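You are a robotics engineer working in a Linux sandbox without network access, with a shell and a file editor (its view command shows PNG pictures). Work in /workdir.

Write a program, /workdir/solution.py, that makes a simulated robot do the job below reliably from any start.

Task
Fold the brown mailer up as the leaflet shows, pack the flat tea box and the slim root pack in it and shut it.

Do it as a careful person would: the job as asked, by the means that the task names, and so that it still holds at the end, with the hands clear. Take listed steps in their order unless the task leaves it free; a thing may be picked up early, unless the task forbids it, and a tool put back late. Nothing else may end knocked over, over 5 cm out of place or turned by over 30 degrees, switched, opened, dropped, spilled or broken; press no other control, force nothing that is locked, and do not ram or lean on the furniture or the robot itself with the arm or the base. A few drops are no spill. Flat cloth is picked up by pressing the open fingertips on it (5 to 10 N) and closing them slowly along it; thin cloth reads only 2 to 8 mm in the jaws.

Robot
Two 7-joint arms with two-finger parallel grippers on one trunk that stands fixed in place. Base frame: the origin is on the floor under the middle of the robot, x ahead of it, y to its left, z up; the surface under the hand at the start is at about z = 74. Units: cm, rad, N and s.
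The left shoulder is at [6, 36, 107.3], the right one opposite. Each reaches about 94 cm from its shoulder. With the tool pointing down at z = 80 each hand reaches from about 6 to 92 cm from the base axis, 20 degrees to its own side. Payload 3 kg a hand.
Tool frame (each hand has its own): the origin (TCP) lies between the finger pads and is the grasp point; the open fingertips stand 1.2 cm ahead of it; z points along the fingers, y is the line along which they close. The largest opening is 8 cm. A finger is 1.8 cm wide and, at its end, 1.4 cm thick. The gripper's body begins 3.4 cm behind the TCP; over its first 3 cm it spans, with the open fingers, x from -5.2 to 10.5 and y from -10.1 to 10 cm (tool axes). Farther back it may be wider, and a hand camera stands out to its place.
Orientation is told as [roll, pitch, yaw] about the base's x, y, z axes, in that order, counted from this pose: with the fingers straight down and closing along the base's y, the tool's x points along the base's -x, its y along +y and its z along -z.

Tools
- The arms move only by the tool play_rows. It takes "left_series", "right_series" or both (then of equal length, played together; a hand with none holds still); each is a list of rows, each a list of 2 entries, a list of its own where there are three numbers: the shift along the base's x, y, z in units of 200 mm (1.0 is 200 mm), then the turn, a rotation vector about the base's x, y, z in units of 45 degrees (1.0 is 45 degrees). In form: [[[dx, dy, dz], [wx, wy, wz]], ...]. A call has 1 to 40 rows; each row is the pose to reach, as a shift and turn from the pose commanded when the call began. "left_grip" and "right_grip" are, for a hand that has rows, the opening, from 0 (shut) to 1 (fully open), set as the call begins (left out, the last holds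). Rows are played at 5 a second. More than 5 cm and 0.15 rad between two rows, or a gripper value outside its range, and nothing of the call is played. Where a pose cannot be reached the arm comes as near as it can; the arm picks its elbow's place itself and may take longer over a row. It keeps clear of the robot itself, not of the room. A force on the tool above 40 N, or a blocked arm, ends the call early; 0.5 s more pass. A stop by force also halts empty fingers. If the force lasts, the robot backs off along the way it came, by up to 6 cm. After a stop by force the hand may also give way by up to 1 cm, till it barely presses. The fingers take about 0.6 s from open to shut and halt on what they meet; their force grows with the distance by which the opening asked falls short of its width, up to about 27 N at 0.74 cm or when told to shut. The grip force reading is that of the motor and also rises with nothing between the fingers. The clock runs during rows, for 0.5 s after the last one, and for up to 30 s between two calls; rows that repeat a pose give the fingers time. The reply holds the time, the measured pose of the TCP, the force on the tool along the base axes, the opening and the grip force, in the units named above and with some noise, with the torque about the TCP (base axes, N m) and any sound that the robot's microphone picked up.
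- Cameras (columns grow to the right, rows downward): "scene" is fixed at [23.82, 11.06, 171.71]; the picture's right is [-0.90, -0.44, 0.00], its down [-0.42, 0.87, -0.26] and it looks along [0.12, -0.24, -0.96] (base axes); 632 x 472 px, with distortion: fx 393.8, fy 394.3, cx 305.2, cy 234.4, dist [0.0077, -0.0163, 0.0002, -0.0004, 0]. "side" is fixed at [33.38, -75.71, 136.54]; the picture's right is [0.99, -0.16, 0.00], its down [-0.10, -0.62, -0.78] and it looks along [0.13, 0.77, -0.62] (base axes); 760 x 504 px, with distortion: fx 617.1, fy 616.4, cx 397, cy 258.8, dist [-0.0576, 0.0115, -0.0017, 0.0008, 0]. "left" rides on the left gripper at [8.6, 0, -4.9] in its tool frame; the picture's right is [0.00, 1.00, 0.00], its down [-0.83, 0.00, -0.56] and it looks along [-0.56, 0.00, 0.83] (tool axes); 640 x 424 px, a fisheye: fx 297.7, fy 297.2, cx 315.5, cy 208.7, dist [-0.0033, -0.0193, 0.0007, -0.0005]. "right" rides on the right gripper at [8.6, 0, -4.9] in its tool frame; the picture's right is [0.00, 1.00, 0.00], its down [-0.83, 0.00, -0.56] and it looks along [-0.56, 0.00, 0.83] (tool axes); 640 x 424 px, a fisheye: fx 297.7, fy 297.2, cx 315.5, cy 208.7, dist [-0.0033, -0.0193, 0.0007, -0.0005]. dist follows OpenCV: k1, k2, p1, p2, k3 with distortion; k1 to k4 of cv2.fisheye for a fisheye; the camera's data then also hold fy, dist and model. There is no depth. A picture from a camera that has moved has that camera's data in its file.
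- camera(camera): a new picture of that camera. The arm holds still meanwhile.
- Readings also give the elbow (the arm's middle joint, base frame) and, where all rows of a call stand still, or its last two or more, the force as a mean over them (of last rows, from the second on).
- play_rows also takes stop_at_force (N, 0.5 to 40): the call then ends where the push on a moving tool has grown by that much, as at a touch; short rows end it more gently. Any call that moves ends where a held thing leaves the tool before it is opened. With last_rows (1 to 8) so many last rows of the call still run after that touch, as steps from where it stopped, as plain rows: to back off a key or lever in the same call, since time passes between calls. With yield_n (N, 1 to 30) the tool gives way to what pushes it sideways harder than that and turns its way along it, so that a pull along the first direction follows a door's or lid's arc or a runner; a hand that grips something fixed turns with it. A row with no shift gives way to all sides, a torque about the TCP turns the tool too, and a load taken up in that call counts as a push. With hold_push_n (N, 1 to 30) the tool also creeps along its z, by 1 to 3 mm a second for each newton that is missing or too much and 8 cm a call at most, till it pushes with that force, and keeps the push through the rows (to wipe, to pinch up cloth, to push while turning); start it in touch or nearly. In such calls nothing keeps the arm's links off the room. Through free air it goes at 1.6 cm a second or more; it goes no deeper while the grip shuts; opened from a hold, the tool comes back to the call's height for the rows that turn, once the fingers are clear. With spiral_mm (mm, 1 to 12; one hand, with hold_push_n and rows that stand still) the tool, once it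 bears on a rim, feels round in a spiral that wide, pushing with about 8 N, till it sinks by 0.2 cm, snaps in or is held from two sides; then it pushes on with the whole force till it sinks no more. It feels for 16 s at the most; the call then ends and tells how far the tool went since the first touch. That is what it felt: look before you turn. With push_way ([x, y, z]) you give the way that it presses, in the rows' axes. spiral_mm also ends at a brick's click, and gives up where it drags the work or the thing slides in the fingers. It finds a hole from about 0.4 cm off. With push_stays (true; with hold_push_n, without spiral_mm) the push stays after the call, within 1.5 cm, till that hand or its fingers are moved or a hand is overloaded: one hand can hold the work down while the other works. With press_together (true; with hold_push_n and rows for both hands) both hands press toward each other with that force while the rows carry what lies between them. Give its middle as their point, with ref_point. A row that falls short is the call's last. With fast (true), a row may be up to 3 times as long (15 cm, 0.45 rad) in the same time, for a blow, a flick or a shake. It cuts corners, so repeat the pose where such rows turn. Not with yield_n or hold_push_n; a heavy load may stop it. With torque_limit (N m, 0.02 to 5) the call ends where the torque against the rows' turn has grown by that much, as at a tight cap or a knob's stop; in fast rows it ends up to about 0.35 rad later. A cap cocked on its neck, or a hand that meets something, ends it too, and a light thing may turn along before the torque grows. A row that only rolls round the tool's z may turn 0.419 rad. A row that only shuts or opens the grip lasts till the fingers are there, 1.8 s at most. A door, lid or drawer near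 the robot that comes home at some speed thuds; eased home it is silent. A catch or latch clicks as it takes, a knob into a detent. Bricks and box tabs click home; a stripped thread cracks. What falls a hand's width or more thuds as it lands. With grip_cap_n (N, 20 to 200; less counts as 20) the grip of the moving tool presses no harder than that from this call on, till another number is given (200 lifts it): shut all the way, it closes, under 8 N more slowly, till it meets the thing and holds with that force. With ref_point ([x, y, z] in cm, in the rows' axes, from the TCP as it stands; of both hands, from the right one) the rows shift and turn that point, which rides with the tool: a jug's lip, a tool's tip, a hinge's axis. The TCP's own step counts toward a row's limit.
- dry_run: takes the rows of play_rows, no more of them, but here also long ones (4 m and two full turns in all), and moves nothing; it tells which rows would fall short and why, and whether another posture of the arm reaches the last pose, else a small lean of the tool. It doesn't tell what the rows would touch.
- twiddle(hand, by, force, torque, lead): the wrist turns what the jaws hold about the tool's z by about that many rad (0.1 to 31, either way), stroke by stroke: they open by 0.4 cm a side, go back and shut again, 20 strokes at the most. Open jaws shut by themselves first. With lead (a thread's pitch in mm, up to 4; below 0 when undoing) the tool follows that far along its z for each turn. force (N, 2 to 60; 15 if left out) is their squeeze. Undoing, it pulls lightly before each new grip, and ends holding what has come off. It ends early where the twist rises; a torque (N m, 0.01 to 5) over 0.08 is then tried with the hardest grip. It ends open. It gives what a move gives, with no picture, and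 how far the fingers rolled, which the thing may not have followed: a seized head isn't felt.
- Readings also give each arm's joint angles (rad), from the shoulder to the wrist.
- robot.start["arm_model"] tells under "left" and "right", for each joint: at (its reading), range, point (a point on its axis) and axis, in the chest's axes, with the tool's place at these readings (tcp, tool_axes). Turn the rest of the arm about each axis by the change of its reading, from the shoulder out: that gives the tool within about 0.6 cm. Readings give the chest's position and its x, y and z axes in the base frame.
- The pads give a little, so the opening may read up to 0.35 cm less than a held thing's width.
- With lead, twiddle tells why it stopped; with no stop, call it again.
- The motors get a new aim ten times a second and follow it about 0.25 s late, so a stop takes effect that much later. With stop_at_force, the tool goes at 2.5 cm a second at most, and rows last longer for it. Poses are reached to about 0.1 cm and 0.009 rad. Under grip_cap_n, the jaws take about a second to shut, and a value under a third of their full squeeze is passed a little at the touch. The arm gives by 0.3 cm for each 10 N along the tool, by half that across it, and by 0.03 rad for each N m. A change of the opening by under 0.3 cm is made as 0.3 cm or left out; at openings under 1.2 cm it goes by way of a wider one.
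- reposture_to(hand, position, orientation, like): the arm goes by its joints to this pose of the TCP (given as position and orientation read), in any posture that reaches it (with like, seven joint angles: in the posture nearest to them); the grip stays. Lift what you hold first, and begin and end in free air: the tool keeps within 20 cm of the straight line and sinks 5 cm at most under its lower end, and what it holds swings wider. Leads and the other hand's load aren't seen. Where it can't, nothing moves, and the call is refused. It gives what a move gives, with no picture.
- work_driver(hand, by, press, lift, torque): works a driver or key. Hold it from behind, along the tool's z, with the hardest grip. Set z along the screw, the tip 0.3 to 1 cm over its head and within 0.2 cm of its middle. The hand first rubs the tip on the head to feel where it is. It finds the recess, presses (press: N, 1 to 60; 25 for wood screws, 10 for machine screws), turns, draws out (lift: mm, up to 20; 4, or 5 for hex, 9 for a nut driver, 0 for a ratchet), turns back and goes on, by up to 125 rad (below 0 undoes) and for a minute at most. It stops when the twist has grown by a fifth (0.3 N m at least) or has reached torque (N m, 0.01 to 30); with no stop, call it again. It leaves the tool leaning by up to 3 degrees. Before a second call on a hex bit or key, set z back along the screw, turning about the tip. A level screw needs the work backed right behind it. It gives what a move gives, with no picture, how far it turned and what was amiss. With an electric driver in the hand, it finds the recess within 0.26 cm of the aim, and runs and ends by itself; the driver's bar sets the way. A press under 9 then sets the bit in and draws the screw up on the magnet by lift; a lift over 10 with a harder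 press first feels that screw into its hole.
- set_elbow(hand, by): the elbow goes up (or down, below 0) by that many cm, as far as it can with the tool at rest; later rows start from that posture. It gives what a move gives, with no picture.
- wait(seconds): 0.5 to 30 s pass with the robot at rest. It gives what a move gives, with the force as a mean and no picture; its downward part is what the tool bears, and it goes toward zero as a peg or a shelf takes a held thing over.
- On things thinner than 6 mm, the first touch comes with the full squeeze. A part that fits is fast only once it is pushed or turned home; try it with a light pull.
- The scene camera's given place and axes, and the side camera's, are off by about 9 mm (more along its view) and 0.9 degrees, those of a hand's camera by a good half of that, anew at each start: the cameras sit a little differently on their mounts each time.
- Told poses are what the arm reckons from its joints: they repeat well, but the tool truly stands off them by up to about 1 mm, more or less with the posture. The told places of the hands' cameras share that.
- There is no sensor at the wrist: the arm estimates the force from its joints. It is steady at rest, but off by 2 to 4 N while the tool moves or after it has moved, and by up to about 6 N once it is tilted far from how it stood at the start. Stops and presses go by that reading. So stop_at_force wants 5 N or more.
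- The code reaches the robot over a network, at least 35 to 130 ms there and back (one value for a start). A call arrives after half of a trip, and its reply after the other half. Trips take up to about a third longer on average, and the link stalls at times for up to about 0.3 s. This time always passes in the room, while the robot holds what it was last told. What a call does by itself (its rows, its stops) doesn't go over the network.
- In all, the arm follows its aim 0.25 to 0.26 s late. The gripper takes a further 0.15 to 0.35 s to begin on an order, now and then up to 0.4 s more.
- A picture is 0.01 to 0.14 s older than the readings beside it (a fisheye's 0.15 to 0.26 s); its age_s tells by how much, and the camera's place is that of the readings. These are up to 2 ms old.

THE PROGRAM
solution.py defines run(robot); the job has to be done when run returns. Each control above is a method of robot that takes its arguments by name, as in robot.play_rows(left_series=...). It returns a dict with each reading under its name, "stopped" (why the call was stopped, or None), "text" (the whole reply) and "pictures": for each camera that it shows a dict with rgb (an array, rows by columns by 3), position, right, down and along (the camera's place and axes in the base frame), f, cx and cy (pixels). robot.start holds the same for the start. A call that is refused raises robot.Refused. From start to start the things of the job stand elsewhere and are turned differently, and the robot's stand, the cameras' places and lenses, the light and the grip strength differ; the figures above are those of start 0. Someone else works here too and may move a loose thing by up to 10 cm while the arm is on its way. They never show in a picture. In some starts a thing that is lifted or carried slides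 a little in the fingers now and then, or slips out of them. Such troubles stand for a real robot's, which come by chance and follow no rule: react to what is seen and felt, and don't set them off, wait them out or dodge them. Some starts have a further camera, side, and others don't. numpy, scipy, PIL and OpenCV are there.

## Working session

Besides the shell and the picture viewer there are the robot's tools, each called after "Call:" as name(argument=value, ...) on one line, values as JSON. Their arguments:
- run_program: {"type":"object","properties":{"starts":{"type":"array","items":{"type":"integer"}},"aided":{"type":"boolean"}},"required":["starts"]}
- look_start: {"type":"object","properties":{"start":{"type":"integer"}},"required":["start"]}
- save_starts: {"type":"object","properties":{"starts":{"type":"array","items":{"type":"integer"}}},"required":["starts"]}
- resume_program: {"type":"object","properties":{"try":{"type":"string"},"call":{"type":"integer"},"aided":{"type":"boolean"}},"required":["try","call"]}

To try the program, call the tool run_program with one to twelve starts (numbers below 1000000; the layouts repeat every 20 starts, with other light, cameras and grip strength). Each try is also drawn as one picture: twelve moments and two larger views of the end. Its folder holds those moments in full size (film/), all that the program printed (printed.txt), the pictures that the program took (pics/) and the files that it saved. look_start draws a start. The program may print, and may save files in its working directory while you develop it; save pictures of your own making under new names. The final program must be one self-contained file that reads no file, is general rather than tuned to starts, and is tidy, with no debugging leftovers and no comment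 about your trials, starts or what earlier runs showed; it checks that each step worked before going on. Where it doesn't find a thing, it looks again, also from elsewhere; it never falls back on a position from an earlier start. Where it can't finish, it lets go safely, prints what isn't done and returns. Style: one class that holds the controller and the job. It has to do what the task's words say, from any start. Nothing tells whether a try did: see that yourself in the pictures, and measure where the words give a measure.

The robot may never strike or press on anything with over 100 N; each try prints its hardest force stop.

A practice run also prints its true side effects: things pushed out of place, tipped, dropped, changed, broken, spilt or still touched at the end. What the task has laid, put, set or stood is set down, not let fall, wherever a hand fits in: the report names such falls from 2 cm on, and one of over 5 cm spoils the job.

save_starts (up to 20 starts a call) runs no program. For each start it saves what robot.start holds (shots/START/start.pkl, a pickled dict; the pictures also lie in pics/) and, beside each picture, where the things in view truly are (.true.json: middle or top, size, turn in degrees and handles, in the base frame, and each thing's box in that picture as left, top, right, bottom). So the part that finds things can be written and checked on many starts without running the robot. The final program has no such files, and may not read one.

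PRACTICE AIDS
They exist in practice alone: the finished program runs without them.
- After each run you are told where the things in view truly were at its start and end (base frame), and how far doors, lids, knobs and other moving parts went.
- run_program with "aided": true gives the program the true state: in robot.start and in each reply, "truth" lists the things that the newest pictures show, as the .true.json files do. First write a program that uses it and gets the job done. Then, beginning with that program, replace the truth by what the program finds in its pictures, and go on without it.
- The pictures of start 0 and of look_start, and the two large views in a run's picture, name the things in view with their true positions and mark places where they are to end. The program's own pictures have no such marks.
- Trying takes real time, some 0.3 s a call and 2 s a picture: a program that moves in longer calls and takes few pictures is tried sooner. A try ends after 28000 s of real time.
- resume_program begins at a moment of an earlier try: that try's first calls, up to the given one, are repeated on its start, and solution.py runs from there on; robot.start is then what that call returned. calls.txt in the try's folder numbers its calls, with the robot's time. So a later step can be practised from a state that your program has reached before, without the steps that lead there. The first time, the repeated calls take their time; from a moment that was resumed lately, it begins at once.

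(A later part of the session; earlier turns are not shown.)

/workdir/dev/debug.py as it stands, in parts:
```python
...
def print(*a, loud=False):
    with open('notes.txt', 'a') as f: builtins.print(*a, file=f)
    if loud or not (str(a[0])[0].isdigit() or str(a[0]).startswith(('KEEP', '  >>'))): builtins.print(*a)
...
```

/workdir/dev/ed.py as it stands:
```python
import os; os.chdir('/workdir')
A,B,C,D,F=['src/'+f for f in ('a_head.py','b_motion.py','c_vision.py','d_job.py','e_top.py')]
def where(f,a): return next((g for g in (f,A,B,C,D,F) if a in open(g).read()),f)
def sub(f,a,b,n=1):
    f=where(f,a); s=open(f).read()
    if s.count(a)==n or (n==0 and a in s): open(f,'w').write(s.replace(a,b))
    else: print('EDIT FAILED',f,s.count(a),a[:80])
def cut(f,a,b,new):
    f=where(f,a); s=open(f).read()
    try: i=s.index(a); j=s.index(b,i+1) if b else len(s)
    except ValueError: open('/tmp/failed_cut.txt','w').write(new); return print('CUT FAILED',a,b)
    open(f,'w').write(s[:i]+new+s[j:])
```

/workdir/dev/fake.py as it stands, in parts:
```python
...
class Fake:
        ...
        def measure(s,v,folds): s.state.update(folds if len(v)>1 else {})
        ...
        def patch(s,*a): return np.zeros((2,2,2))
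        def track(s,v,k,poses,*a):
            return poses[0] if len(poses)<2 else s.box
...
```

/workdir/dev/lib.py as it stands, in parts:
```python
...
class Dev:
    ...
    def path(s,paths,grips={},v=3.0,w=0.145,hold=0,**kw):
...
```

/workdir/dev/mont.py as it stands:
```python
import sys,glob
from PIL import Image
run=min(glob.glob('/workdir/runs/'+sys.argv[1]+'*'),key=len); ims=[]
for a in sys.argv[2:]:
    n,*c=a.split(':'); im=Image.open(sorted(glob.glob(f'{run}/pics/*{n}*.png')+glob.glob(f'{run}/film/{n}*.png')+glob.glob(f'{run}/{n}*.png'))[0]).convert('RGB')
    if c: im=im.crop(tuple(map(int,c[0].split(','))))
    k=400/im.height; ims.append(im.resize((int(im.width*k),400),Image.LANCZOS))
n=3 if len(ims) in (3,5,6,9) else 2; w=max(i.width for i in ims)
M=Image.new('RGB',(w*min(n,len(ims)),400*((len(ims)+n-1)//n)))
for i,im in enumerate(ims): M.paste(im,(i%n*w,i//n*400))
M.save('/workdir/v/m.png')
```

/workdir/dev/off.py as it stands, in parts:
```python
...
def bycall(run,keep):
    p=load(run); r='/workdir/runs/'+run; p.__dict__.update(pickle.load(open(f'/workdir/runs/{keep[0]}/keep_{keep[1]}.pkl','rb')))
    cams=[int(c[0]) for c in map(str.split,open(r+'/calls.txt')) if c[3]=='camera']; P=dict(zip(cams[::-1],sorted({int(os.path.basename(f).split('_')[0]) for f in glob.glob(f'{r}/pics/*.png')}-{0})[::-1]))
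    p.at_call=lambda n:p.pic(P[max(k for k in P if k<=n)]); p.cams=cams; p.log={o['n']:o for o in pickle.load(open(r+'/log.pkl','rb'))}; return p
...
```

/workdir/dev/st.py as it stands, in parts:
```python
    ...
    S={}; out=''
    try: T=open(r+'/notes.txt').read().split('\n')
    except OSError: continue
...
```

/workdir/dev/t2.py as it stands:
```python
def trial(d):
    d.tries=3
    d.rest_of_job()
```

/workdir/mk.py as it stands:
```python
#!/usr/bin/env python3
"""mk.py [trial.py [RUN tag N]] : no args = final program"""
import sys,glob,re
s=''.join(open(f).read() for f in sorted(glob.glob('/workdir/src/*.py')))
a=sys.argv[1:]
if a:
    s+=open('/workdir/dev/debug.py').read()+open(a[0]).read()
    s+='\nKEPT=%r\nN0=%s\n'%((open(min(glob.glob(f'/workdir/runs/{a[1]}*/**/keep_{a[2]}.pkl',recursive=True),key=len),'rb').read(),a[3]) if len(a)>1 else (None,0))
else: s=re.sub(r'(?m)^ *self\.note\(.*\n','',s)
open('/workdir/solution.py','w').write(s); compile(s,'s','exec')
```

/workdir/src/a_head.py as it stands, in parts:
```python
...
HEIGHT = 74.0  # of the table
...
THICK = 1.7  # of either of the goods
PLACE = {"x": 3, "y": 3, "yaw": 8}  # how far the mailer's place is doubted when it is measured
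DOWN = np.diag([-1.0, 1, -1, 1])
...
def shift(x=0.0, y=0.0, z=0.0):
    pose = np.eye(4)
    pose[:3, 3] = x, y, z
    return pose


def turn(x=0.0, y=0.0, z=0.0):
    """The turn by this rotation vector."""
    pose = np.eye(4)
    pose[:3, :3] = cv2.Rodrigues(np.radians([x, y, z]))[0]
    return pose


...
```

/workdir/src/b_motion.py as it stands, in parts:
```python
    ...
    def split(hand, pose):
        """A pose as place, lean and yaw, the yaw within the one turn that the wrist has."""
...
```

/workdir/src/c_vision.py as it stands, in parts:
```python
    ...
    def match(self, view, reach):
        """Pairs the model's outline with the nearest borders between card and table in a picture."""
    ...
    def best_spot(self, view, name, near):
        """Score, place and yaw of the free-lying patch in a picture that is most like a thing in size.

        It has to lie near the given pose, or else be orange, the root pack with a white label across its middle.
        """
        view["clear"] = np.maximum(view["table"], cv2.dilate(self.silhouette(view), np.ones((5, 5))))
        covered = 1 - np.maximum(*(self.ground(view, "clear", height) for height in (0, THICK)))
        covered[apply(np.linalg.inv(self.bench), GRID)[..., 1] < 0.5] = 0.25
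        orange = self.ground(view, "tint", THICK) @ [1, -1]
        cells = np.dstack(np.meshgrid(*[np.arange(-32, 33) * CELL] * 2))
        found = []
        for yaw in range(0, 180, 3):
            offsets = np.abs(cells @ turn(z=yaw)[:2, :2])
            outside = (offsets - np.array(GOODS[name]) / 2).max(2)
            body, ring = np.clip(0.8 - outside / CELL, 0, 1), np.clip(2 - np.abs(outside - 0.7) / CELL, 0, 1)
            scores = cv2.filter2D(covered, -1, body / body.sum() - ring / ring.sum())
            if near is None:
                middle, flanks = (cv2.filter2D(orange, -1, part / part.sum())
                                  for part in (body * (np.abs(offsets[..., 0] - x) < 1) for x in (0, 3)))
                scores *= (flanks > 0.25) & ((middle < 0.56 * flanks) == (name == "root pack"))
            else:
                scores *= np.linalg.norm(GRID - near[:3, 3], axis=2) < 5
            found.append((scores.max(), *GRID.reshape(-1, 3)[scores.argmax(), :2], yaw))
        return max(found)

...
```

```bash
cd /workdir && cat dev/pc.py dev/off.py dev/o4.py; ls runs/085_start4/pics | head -3; grep -n camera runs/085_start4/calls.txt | awk -F: '$1>255 && $1<285' | cut -c1-90
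```

```text
"""pc.py RUN call[:l,t,r,b] ... : montage of pictures by call number"""
import sys,glob,os,subprocess
r=min(glob.glob('/workdir/runs/'+sys.argv[1]+'*'),key=len)
cams=[int(c[0]) for c in map(str.split,open(r+'/calls.txt')) if c[3]=='camera']
pics=sorted(os.path.basename(f)[:-4] for f in glob.glob(r+'/pics/*.png') if not os.path.basename(f).startswith('000'))
P=dict(zip(cams[::-1],pics[::-1]))
def f(a):
    n,*c=a.split(':'); n=max(k for k in P if k<=int(n)); return ':'.join([P[n],*c])
subprocess.run(['python3','/workdir/dev/mont.py',sys.argv[1],*map(f,sys.argv[2:])])
import sys,time,glob,os; sys.path.insert(0,'/workdir/dev')
from geo import pickle,truth,Image,loadpic
exec(''.join(open(f).read() for f in sorted(glob.glob('/workdir/src/*.py'))))
np.set_printoptions(precision=2,suppress=True,linewidth=200)
class Stub:
    Refused=KeyError
    def __init__(s,n): s.start=pickle.load(open(f'/workdir/shots/{n%20}/start.pkl','rb'))
def load(run,tag=None):
    r=glob.glob(f'/workdir/runs/{run}')[0]; p=MailerPacker(Stub(int(r.split('start')[1])))
    if tag: p.__dict__.update(pickle.load(open(f'{r}/keep_{tag}.pkl','rb')))
    p.pic=lambda n:(lambda f:p.digest(f[:-4].split('_')[-1],loadpic(f)))(glob.glob(f'{r}/pics/{n:03d}_*.png')[0])
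    p.nums=sorted({int(os.path.basename(f).split('_')[0]) for f in glob.glob(f'{r}/pics/*.png')})[1:]
    return p
def show(ims,n=2):
    ims=[np.uint8(np.clip(i,0,255)) for i in ims]; ims=[np.dstack([i]*3) if i.ndim==2 else i for i in ims]
    h=max(i.shape[0] for i in ims); w=max(i.shape[1] for i in ims)
    M=np.zeros((h*((len(ims)+n-1)//n),w*min(n,len(ims)),3),np.uint8)
    for k,i in enumerate(ims): M[k//n*h:k//n*h+i.shape[0],k%n*w:k%n*w+i.shape[1]]=i
    Image.fromarray(M).save('/workdir/v/m.png')
def overlay(p,v):
    im=np.array(v['rgb']).copy()
    for r in p.rims(): cv2.polylines(im,[np.rint(p.project(v,r[:,:,0].mean(1))*8).astype(np.int32,order='C')],True,(0,0,255),1,cv2.LINE_AA,3)
    return im
def bycall(run,keep):
    p=load(run); r='/workdir/runs/'+run; p.__dict__.update(pickle.load(open(f'/workdir/runs/{keep[0]}/keep_{keep[1]}.pkl','rb')))
    cams=[int(c[0]) for c in map(str.split,open(r+'/calls.txt')) if c[3]=='camera']; P=dict(zip(cams[::-1],sorted({int(os.path.basename(f).split('_')[0]) for f in glob.glob(f'{r}/pics/*.png')}-{0})[::-1]))
    p.at_call=lambda n:p.pic(P[max(k for k in P if k<=n)]); p.cams=cams; p.log={o['n']:o for o in pickle.load(open(r+'/log.pkl','rb'))}; return p
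MailerPacker.note=lambda s,*a:None
exec(open('/workdir/dev/off.py').read())
p=load('083_start24'); N=p.nums
v=p.pic(N[0]); p.search(v); p.fit([v],PLACE); print([round(p.state[k],2) for k in PLACE])
views=[p.pic(n) for n in N[1:10]]; s0=dict(p.state)
p.fit(views, PLACE | {(camera, i): 0.8 for camera in CAMERAS for i in range(6)}, (20, 14, 9, 5, 3, 3))
for c in CAMERAS: print(c,np.array([p.state[c,i] for i in range(6)]))
print([round(p.state[k],2) for k in PLACE],[p.cover([v]) for v in views])
show([overlay(p,v)[::2,::2] for v in views],3)
print('---')
p.bench=p.find_edge(np.max([p.ground(view, "table") for view in views[3:]], 0) > 0.5); print(p.bench[:2,3],p.bench[0,0])
F=lambda ks=('x','y','yaw','front','back','lid','tuck'):[round(float(p.state[k]),1) for k in ks]
p.measure([p.pic(n) for n in (32,33,34)],{}); print(F())
p.state.update(front=80,back=75,lid=-72,tuck=70)
p.measure([p.pic(n) for n in (111,112,113)],{}); print(F())
p.measure([p.pic(n) for n in (119,120)],{}); print(F())
show([overlay(p,p.pic(n)) for n in (119,192,194,204)],2)
print('===')
folds={f"right {k}": 90 for k in ("front ear", "back ear", "outer", "top", "inner")}|{"front": 88, "back": 88}
t=time.time(); V=[p.pic(n) for n in (192,193,194)]; p.measure(V,folds); print(F(),F(['tipped',*folds]),p.cover(V),time.time()-t)
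show([overlay(p,v) for v in V],3)
000_left.json
000_left.png
000_right.json
257:257 477.8 s camera
259:259 483.8 s camera
261:261 487.1 s camera
265:265 498.0 s camera
267:267 501.2 s camera
274:274 515.5 s camera
278:278 524.0 s camera
281:281 529.5 s camera
```

```bash
cd /workdir && python3 dev/pc.py 085 259 261 274 278
```

```text
(no output)
```

View /workdir/v/m.png

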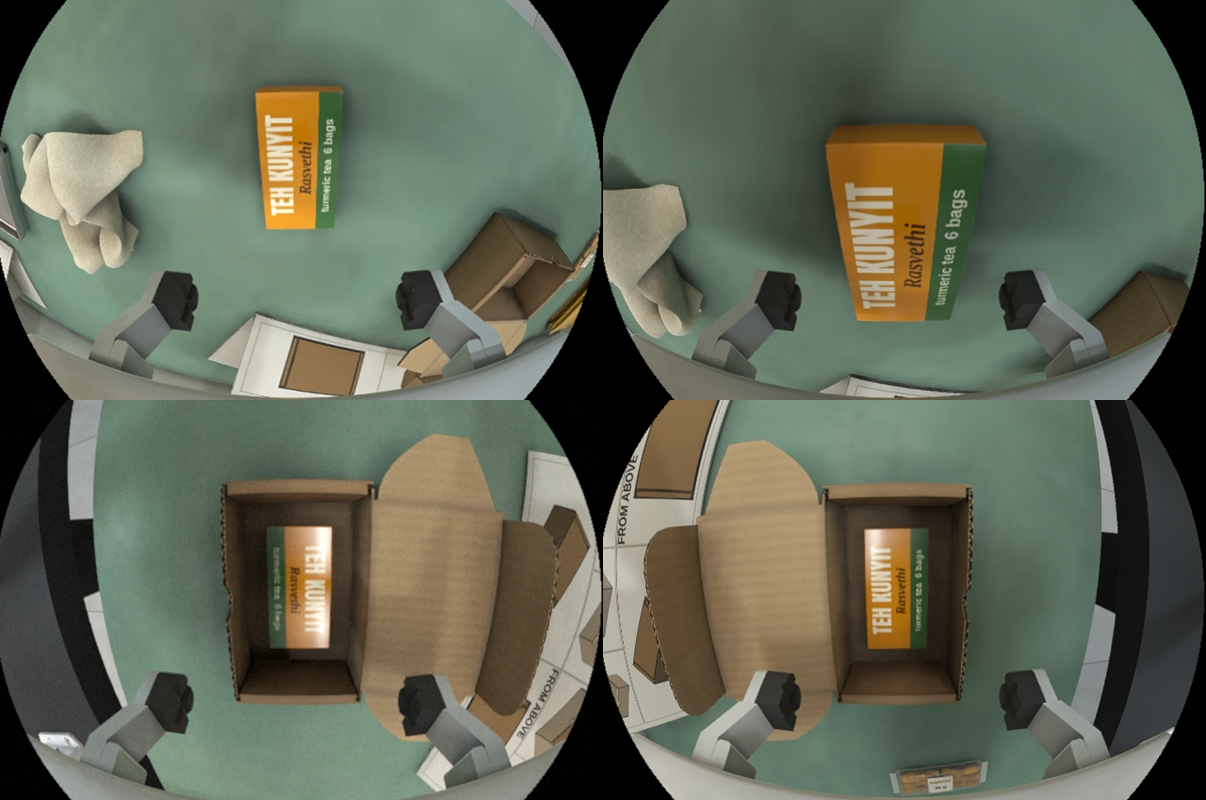

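```bash
cd /workdir && cat > dev/o5.py <<'EOF'
exec(open('/workdir/dev/off.py').read())
import re
from multiprocessing import Pool
cv2.setNumThreads(1)
def feats(v):
    rgb=cv2.GaussianBlur(np.asarray(v['rgb'],np.float32),(0,0),0.9)
    return {'tint':v['tint0'],'rg':np.ascontiguousarray(v['tint0']*np.float32([1,0.3])),'diff':np.ascontiguousarray(rgb[...,::2]-rgb[...,1:2]),
            'diffw':np.ascontiguousarray((rgb[...,::2]-rgb[...,1:2])*np.float32([1,0.5]))}
def one(r):
    run=os.path.basename(r); out=[]
    ks=sorted(glob.glob(r+'/keep_[456].pkl'))
    if not ks: return out
    p=bycall(run,(run,ks[0][-5])); p.state.setdefault('tipped',0.0)
    L=open(r+'/notes.txt').read().split('\n'); src={}; looks=[]
    for i,l in enumerate(L):
        m=re.match(r'(\d+) (tea box|root pack) \S+ (\S+) (\S+) (\d+)',l)
        if m and re.match(r'\d+ track',L[i+1]): src[m[2]]=(int(m[1]),int(L[i+1].split()[0]),shift(float(m[3]),float(m[4]),HEIGHT+THICK)@turn(z=float(m[5]))); cur=m[2]
        if re.match(r'\d+ track',l) and 'measured' in L[i-1] and src: looks.append((cur,int(l.split()[0])))
    for cur,n in looks:
        cs=[c for c in p.cams if c<=n][-3:]; V=[p.at_call(c) for c in cs]
        try: p.measure(V,{})
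        except RuntimeError: continue
        V=V[:2]
        for name in (src if cur=='tea box' else [cur]):
            a,b,pose=src[name]; W=[p.at_call(a),p.at_call(b)]
            for v in V+W: v.setdefault('tint0',v['tint']); v['F']=feats(v)
            s=f"{run[:11]:11} {'POS' if name==cur else 'neg'} {name[:3]}"
            for k in V[0]['F']:
                for v in V+W: v['tint']=v['tint0']
                f0,c0=(p.patch(w,name,pose) for w in W)
                for v in V+W: v['tint']=v['F'][k]
                f,c=(p.patch(w,name,pose) for w in W)
                p.faces={name:np.where(c0[...,1:]<f0[...,1:]-0.3,c,f)}
                N=[]; p.note=lambda t,*a:N.append(t)
                p.track(V,name,[p.box @ shift(x, 0, z) @ turn(z=end + yaw) for x in (-4, 0, 4) for z in (2, 3.7, 5.5, 7.5) for end in (0, 180) for yaw in range(-20, 21, 10)])
                t=N[-1].replace('[',' ').replace(']',' ').split(); s+=f" |{t[1]} {float(t[2]):4.1f} {float(t[4]):.0f}"
            out.append(s)
    return out
R=[r for r in sorted(glob.glob('/workdir/runs/0[6-9]*')) if os.path.exists(r+'/notes.txt') and os.path.exists(r+'/log.pkl') and r.split('start')[-1].isdigit()]
def safe(r):
    try: return one(r)
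    except Exception as e: return [f'{r} ERR {e!r}'[:100]]
A=sum(Pool(2).map(safe,R,1),[])
for l in sorted(A,key=lambda l:l[12:19]): print(l)
EOF
time python3 dev/o5.py
```

```text
063_start7  POS roo |0.17  1.8 2 |0.23  5.5 2 |0.21  0.9 2 |0.23  5.2 2
077_start19 POS roo |0.80  0.8 4 |0.79  0.8 4 |0.78  0.8 4 |0.80  0.8 4
078_start1  POS roo |0.80  0.2 4 |0.77  0.2 4 |0.84  0.2 4 |0.84  0.2 4
078_start12 POS roo |0.77 -0.8 4 |0.75 -0.9 4 |0.72 -0.5 4 |0.71 -0.5 4
078_start16 POS roo |0.84  0.6 4 |0.83  0.6 4 |0.79  0.6 4 |0.81  0.6 4
079_start1  POS roo |0.82  0.8 4 |0.79  0.8 4 |0.85  0.8 4 |0.84  0.8 4
079_start3  POS roo |0.84  0.8 4 |0.82  0.8 4 |0.76  0.8 4 |0.79  0.8 4
079_start9  POS roo |0.84  0.2 4 |0.83  0.2 4 |0.81  0.2 4 |0.84  0.2 4
082_start0  POS roo |0.78  0.2 4 |0.78  0.2 4 |0.78  0.2 4 |0.80  0.2 4
082_start2  POS roo |0.85  0.8 4 |0.81  0.8 4 |0.84  0.8 4 |0.84  0.8 4
082_start5  POS roo |0.85  0.2 4 |0.83  0.2 4 |0.85  0.2 4 |0.85  0.2 4
082_start8  POS roo |0.83  0.2 4 |0.82  0.2 4 |0.86  0.0 4 |0.86  0.0 4
085_start4  POS roo |0.85  0.2 4 |0.85  0.2 4 |0.82  0.2 4 |0.84  0.2 4
077_start19 POS tea |0.79 -0.0 2 |0.92 -0.0 2 |0.94 -0.0 2 |0.97 -0.0 2
078_start1  POS tea |0.73  0.0 2 |0.89  0.0 2 |0.93  0.0 2 |0.96  0.0 2
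078_start12 POS tea |0.61 -0.0 2 |0.87 -0.0 2 |0.92 -0.0 2 |0.96 -0.0 2
078_start16 POS tea |0.65 -4.4 4 |0.72 -3.0 2 |0.72 -4.8 4 |0.74 -3.8 2
079_start1  POS tea |0.71  0.0 2 |0.89  0.0 2 |0.93  0.0 2 |0.97  0.0 2
079_start3  POS tea |0.70 -1.0 2 |0.89 -1.0 2 |0.90 -1.0 2 |0.94 -1.0 2
079_start9  POS tea |0.64 -0.2 2 |0.85 -0.2 2 |0.84 -0.2 2 |0.92 -0.2 2
082_start0  POS tea |0.63 -3.8 2 |0.84 -0.0 2 |0.85 -0.0 2 |0.93 -0.0 2
082_start2  POS tea |0.72  0.0 2 |0.89  0.0 2 |0.93  0.0 2 |0.96  0.0 2
082_start5  POS tea |0.61 -0.0 2 |0.79 -0.0 2 |0.80 -0.0 2 |0.87 -0.0 2
082_start8  POS tea |0.63 -0.2 2 |0.87 -0.2 2 |0.84 -0.2 2 |0.91 -0.2 2
085_start4  POS tea |0.60 -3.6 2 |0.80 -0.0 2 |0.80  0.2 2 |0.89  0.2 2
077_start19 neg roo |0.35 -0.5 4 |0.36  3.7 6 |0.48 -0.2 2 |0.48 -0.2 2
078_start1  neg roo |0.32 -0.9 2 |0.42 -4.2 6 |0.41  0.4 2 |0.46  0.4 2
078_start12 neg roo |0.39  3.2 6 |0.45  3.5 6 |0.49  0.4 2 |0.55  0.4 2
078_start16 neg roo |0.41  3.4 6 |0.50  3.6 6 |0.38  2.0 8 |0.38  4.1 6
079_start1  neg roo |0.29 -4.3 4 |0.35 -0.2 4 |0.41  0.0 2 |0.45  0.0 2
079_start3  neg roo |0.30  3.6 6 |0.41  3.7 6 |0.51 -0.8 2 |0.53 -0.8 2
079_start9  neg roo |0.39 -4.3 6 |0.45 -4.2 6 |0.46  0.2 2 |0.52  0.2 2
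082_start0  neg roo |0.40  3.9 6 |0.47  3.9 6 |0.34  0.8 2 |0.40  0.8 2
082_start2  neg roo |0.33  4.9 4 |0.41  3.9 6 |0.54 -0.4 2 |0.58 -0.4 2
082_start5  neg roo |0.30  0.1 4 |0.35 -0.2 4 |0.47 -0.2 2 |0.48 -0.2 2
082_start8  neg roo |0.38  3.7 6 |0.46  3.6 6 |0.37 -5.8 4 |0.41  0.6 2
085_start4  neg roo |0.42  3.7 6 |0.50  3.7 6 |0.51 -5.1 4 |0.51 -5.1 4
/workdir/runs/070_start0 ERR EOFError('Ran out of input')
real	0m20.277s
user	0m38.334s
sys	0m0.598s
```

```bash
cd /workdir && python3 - <<'EOF'
s=open('dev/o5.py').read()
a=s.index("    return {'tint'"); b=s.index('def one')
s=s[:a]+"    return {w:np.ascontiguousarray(v['tint0']*np.float32([1,w])) for w in (1,0.3,0.15,0.001)}\n"+s[b:]
s=s.replace('''                p.faces={name:np.where''','''                N=[]; p.note=lambda t,*a:N.append(t); p.faces={name:f}; p.track(W[1:],name,[pose]); t=N[-1].replace('[',' ').split(); s+=f" ||{t[1]} {float(t[2]):4.1f}"
                p.faces={name:np.where''')
open('dev/o6.py','w').write(s)
EOF
python3 dev/o6.py | cut -c1-150 | grep -v neg; python3 dev/o6.py | grep neg | awk -F'|' '{print $4,$7,$10,$13}' | sort | tail -4; grep -E "tea box|track" runs/078_start16/notes.txt | cut -c1-130 | head
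```

```text
063_start7  POS roo ||0.88  0.2 |0.17  1.8 2 ||0.90  0.2 |0.23  5.5 2 ||0.90  0.2 |0.28  5.5 2 ||0.90  0.2 |0.31  5.5 2
077_start19 POS roo ||0.85  0.4 |0.80  0.8 4 ||0.87  0.2 |0.79  0.8 4 ||0.88  0.2 |0.79  0.8 4 ||0.88  0.2 |0.78  0.8 4
078_start1  POS roo ||0.87  0.4 |0.80  0.2 4 ||0.89  0.4 |0.77  0.2 4 ||0.89  0.4 |0.76  0.2 4 ||0.89  0.4 |0.76  0.8 4
078_start12 POS roo ||0.89  0.2 |0.77 -0.8 4 ||0.92  0.2 |0.75 -0.9 4 ||0.93  0.2 |0.75 -0.9 4 ||0.93  0.2 |0.75 -0.9 4
078_start16 POS roo ||0.88  0.2 |0.84  0.6 4 ||0.91  0.2 |0.83  0.6 4 ||0.91  0.2 |0.83  0.6 4 ||0.92  0.2 |0.83  0.6 4
079_start1  POS roo ||0.88  0.2 |0.82  0.8 4 ||0.89  0.2 |0.79  0.8 4 ||0.89  0.2 |0.78  0.8 4 ||0.89  0.2 |0.78  0.8 4
079_start3  POS roo ||0.88  0.4 |0.84  0.8 4 ||0.90  0.4 |0.82  0.8 4 ||0.90  0.4 |0.82  0.8 4 ||0.90  0.4 |0.82  0.8 4
079_start9  POS roo ||0.94  0.0 |0.84  0.2 4 ||0.95  0.0 |0.83  0.2 4 ||0.95  0.0 |0.83  0.2 4 ||0.95  0.0 |0.83  0.2 4
082_start0  POS roo ||0.82  0.4 |0.78  0.2 4 ||0.87  0.4 |0.78  0.2 4 ||0.88  0.4 |0.78  0.2 4 ||0.88  0.4 |0.78  0.2 4
082_start2  POS roo ||0.90  0.2 |0.85  0.8 4 ||0.91  0.2 |0.81  0.8 4 ||0.92  0.2 |0.80  0.8 4 ||0.92  0.2 |0.79  0.8 4
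082_start5  POS roo ||0.90  0.2 |0.85  0.2 4 ||0.91  0.2 |0.83  0.2 4 ||0.91  0.2 |0.83  0.2 4 ||0.91  0.2 |0.83  0.2 4
082_start8  POS roo ||0.88  0.2 |0.83  0.2 4 ||0.90  0.2 |0.82  0.2 4 ||0.90  0.2 |0.82  0.2 4 ||0.91  0.2 |0.82  0.2 4
085_start4  POS roo ||0.91 -0.2 |0.85  0.2 4 ||0.93 -0.2 |0.85  0.2 4 ||0.93 -0.2 |0.85  0.2 4 ||0.93 -0.2 |0.85  0.2 4
077_start19 POS tea ||0.90  0.2 |0.79 -0.0 2 ||0.96  0.2 |0.92 -0.0 2 ||0.97  0.2 |0.95 -0.0 2 ||0.97  0.2 |0.96 -0.0 2
078_start1  POS tea ||0.96  0.0 |0.73  0.0 2 ||0.98  0.0 |0.89  0.0 2 ||0.99  0.0 |0.94  0.0 2 ||0.99  0.0 |0.96  0.0 2
078_start12 POS tea ||0.97  0.0 |0.61 -0.0 2 ||0.99  0.0 |0.87 -0.0 2 ||0.99  0.0 |0.94 -0.0 2 ||0.99  0.0 |0.97 -0.0 2
078_start16 POS tea ||0.89 -0.0 |0.65 -4.4 4 ||0.92 -0.0 |0.72 -3.0 2 ||0.93 -0.0 |0.83  0.0 2 ||0.94 -0.0 |0.89  0.0 2
079_start1  POS tea ||0.96  0.0 |0.71  0.0 2 ||0.98  0.0 |0.89  0.0 2 ||0.99  0.0 |0.94  0.0 2 ||0.99  0.0 |0.96  0.0 2
079_start3  POS tea ||0.87  0.2 |0.70 -1.0 2 ||0.94  0.0 |0.89 -1.0 2 ||0.97  0.0 |0.95 -1.0 2 ||0.98  0.0 |0.97 -1.0 2
079_start9  POS tea ||0.89  0.2 |0.64 -0.2 2 ||0.95  0.0 |0.85 -0.2 2 ||0.97  0.0 |0.91 -0.2 2 ||0.98  0.0 |0.94 -0.2 2
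082_start0  POS tea ||0.95 -0.0 |0.63 -3.8 2 ||0.98 -0.0 |0.84 -0.0 2 ||0.99 -0.0 |0.92 -0.0 2 ||0.99 -0.0 |0.95 -0.0 2
082_start2  POS tea ||0.92  0.0 |0.72  0.0 2 ||0.97  0.0 |0.89  0.0 2 ||0.98  0.0 |0.93  0.0 2 ||0.99  0.0 |0.95  0.0 2
082_start5  POS tea ||0.80  0.0 |0.61 -0.0 2 ||0.81 -0.2 |0.79 -0.0 2 ||0.81 -0.2 |0.85 -0.0 2 ||0.82 -0.2 |0.89 -0.0 2
082_start8  POS tea ||0.86  0.0 |0.63 -0.2 2 ||0.95  0.0 |0.87 -0.2 2 ||0.97  0.0 |0.93 -0.2 2 ||0.98  0.0 |0.95 -0.2 2
085_start4  POS tea ||0.96  0.0 |0.60 -3.6 2 ||0.98  0.0 |0.80 -0.0 2 ||0.99  0.0 |0.89  0.2 2 ||0.99  0.0 |0.92  0.2 2
/workdir/runs/070_start0 ERR EOFError('Ran out of input')
0.39 -4.3 6  0.45 -4.2 6  0.47 -4.2 6  0.49 -3.8 6
0.40  3.9 6  0.47  3.9 6  0.49  3.8 6  0.50  3.8 6
0.41  3.4 6  0.50  3.6 6  0.53 -3.8 6  0.56 -3.8 6
0.42  3.7 6  0.50  3.7 6  0.52 -3.8 6  0.54 -3.8 6
244 tea box 0.96 39.25 -30.75 168 e(-0.03,0.14,-0.6)
246 tea box 0.80 39.5 -31.0 168 e(-0.03,0.14,-0.6)
248 track 0.89 [-0.  0.  0.] e(-0.03,0.14,-0.6) tea(29.9,-2.0,0.8,83,t0) roo(-28.1,-8.7,0.8,-5,t0)
252 track 0.93 [0.2 0.  0. ] e(-0.03,0.14,-0.6) tea(-0.3,0.0,8.7,-1,t0)
268 track 0.65 [-4.4  0.   3.7]
282 track 0.88 [0.2 0.  0. ] e(-0.10,0.15,0.3)
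286 track 0.77 [0.6 0.  0. ] e(-0.10,0.15,0.3) roo(-0.0,0.2,8.9,0,t0)
301 track 0.84 [0.6 0.2 3.7]
```

```bash
cd /workdir && for r in runs/06[5-9]* runs/070*; do echo $r $(ls $r | grep keep); grep -E "track" $r/notes.txt | cut -c1-140; done
```

```text
runs/065_start0
224 track 0.95 [-0.  0.  0.] e(-0.03,-0.03,0.1) tea(31.7,3.8,0.8,-69,t0) roo(-23.5,-10.4,0.8,-72,t0)
242 track 0.89 [ 3.2 -0.4  3.5] e(-0.01,-0.00,0.3)
runs/066_start0
224 track 0.96 [-0.  0.  0.] e(-0.03,-0.03,0.1) tea(31.7,3.8,0.8,-69,t0) roo(-23.5,-10.4,0.8,-72,t0)
242 track 0.87 [4.4 0.  3.5] e(0.00,-0.02,0.3)
256 track 0.88 [4.4 0.  3.5] e(0.03,-0.06,0.2)
270 track 0.87 [ 4.6 -0.   3.5] e(0.04,-0.09,-0.1)
284 track 0.87 [4.6 0.  3.5] e(0.06,-0.04,-0.1)
298 track 0.87 [4.6 0.  3.5] e(0.05,-0.02,0.0)
317 track 0.86 [ 4.6 -0.   3.5] e(0.01,-0.02,0.0)
332 track 0.86 [4.8 0.  3.5] e(0.01,-0.04,-0.1)
346 track 0.87 [4.6 0.  3.5] e(0.05,-0.00,-0.2)
360 track 0.86 [4.8 0.  3.5] e(0.05,0.01,-0.1)
374 track 0.86 [4.8 0.  3.5] e(-0.01,-0.06,0.5)
393 track 0.86 [4.8 0.  3.5] e(0.07,-0.04,0.5)
407 track 0.87 [4.8 0.  3.5] e(0.05,-0.07,-0.2)
421 track 0.87 [ 4.8 -0.   3.5] e(0.01,-0.09,0.1)
436 track 0.87 [4.8 0.  3.5] e(0.07,-0.04,-0.3)
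450 track 0.87 [4.8 0.  3.5] e(-0.00,-0.08,0.5)
runs/067_start0
243 track 0.87 [4.4 0.  3.5] e(-0.03,-0.03,0.1) Lp91 Li89 tea(4.4,0.0,4.4,0,t44) roo(-23.5,-10.4,0.8,-72,t0)
260 track 0.70 [14.8  0.2  3.5] e(-0.02,-0.02,0.4)
277 track 0.72 [14.8  0.4  3.5] e(-0.01,-0.01,0.4)
294 track 0.70 [14.8  0.4  3.5] e(0.01,-0.05,0.4)
312 track 0.67 [15.   0.8  3.5] e(0.02,0.02,-0.3)
runs/068_start0
243 track 0.87 [4.4 0.  3.5] e(-0.03,-0.03,0.1) Lp91 Li89 tea(4.4,0.0,4.4,0,t44) roo(-23.5,-10.4,0.8,-72,t0)
260 track 0.69 [14.8  0.   3.5] e(0.01,-0.00,0.2)
264 track 0.63 [ 2.6 -4.6  0. ] e(0.01,-0.00,0.2)
279 track 0.63 [-0.8 -2.   5.5] e(-0.03,1.05,-0.6)
runs/069_start0 keep_x.pkl
267 track 0.08 [0. 0. 0.] e(0.02,-0.01,0.3)
271 track 0.35 [ 0.  -0.2  0. ] e(0.02,-0.01,0.3) tea(-0.1,-0.0,8.7,0,t0)
288 track 0.66 [-0.2  0.2  2. ] e(0.02,-0.06,0.4)
294 track 0.28 [0.4 0.  0. ] e(0.02,-0.06,0.4)
342 track 0.84 [-7.51  7.8   7.5 ] e(0.05,-0.05,0.2)
runs/070_start0 keep_6.pkl
348 track 0.50 [4.07 2.8  5.5 ]
379 track 0.89 [0.2 0.  0. ] e(-0.05,-0.04,0.4)
429 track 0.70 [-0.6  1.   2. ]
```

```bash
cd /workdir && sed 's/p.faces={name:np.where(.*$/p.faces={name:f}/' dev/o6.py > dev/o7.py && python3 dev/o7.py | awk -F'|' '{print $1,$12,$13}' | grep -E "POS" | cut -c1-60; grep -E "tea box|track" runs/079_start10/notes.txt | cut -c1-60 | head -8
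```

```text
063_start7  POS roo  0.90  0.2  0.31  5.5 2
077_start19 POS roo  0.88  0.2  0.78  0.8 4
078_start1  POS roo  0.89  0.4  0.76  0.8 4
078_start12 POS roo  0.93  0.2  0.75 -0.9 4
078_start16 POS roo  0.92  0.2  0.83  0.6 4
079_start1  POS roo  0.89  0.2  0.78  0.8 4
079_start3  POS roo  0.90  0.4  0.82  0.8 4
079_start9  POS roo  0.95  0.0  0.83  0.2 4
082_start0  POS roo  0.88  0.4  0.78  0.2 4
082_start2  POS roo  0.92  0.2  0.79  0.8 4
082_start5  POS roo  0.91  0.2  0.83  0.2 4
082_start8  POS roo  0.91  0.2  0.82  0.2 4
085_start4  POS roo  0.93 -0.2  0.85  0.2 4
077_start19 POS tea  0.97  0.2  0.96 -0.0 2
078_start1  POS tea  0.99  0.0  0.96  0.0 2
078_start12 POS tea  0.99  0.0  0.97 -0.0 2
078_start16 POS tea  0.94 -0.0  0.76 -0.2 2
079_start1  POS tea  0.99  0.0  0.96  0.0 2
079_start3  POS tea  0.98  0.0  0.96 -1.0 2
079_start9  POS tea  0.98  0.0  0.94 -0.2 2
082_start0  POS tea  0.99 -0.0  0.95 -0.0 2
082_start2  POS tea  0.99  0.0  0.96  0.0 2
082_start5  POS tea  0.82 -0.2  0.66  0.2 2
082_start8  POS tea  0.98  0.0  0.95 -0.2 2
085_start4  POS tea  0.99  0.0  0.92  0.2 2
228 tea box 0.73 43.0 -16.75 165 e(-0.04,0.15,0.0)
229 tea box 0.87 42.0 -16.75 165 e(-0.04,0.15,0.0)
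231 tea box 0.67 43.25 -17.25 162 e(-0.04,0.15,0.0)
pack the tea box: it has been moved
241 tea box 0.74 43.0 -16.75 165 e(-0.03,0.14,-0.1)
242 tea box 0.88 42.0 -16.75 165 e(-0.03,0.14,-0.1)
244 tea box 0.65 43.5 -17.25 162 e(-0.03,0.14,-0.1)
pack the tea box: it has been moved
```

```bash
cd /workdir && cat > /tmp/e.py <<'EOF'
exec(open('/workdir/dev/ed.py').read())
sub(C,'''        found = []
        for pose in poses:
            scores = [cv2.matchTemplate(self.patch(view, name, pose, reach), self.faces[name], cv2.TM_CCOEFF_NORMED)
''','''        found, redness = [], self.faces[name][..., 0]  # which glare changes least
        for pose in poses:
            scores = [cv2.matchTemplate(self.patch(view, name, pose, reach)[..., 0], redness, cv2.TM_CCOEFF_NORMED)
''')
EOF
python3 /tmp/e.py; python3 dev/o5.py | head -15 | tail -3; ./mk.py dev/t2.py
```

```text
085_start4  POS roo |0.85  0.2 4 |0.85  0.2 4 |0.86  0.2 4 |0.86  0.2 4
077_start19 POS tea |0.96 -0.0 2 |0.96 -0.0 2 |0.98 -0.0 2 |0.98 -0.0 2
078_start1  POS tea |0.96  0.0 2 |0.96  0.0 2 |0.97  0.0 2 |0.97  0.0 2
```

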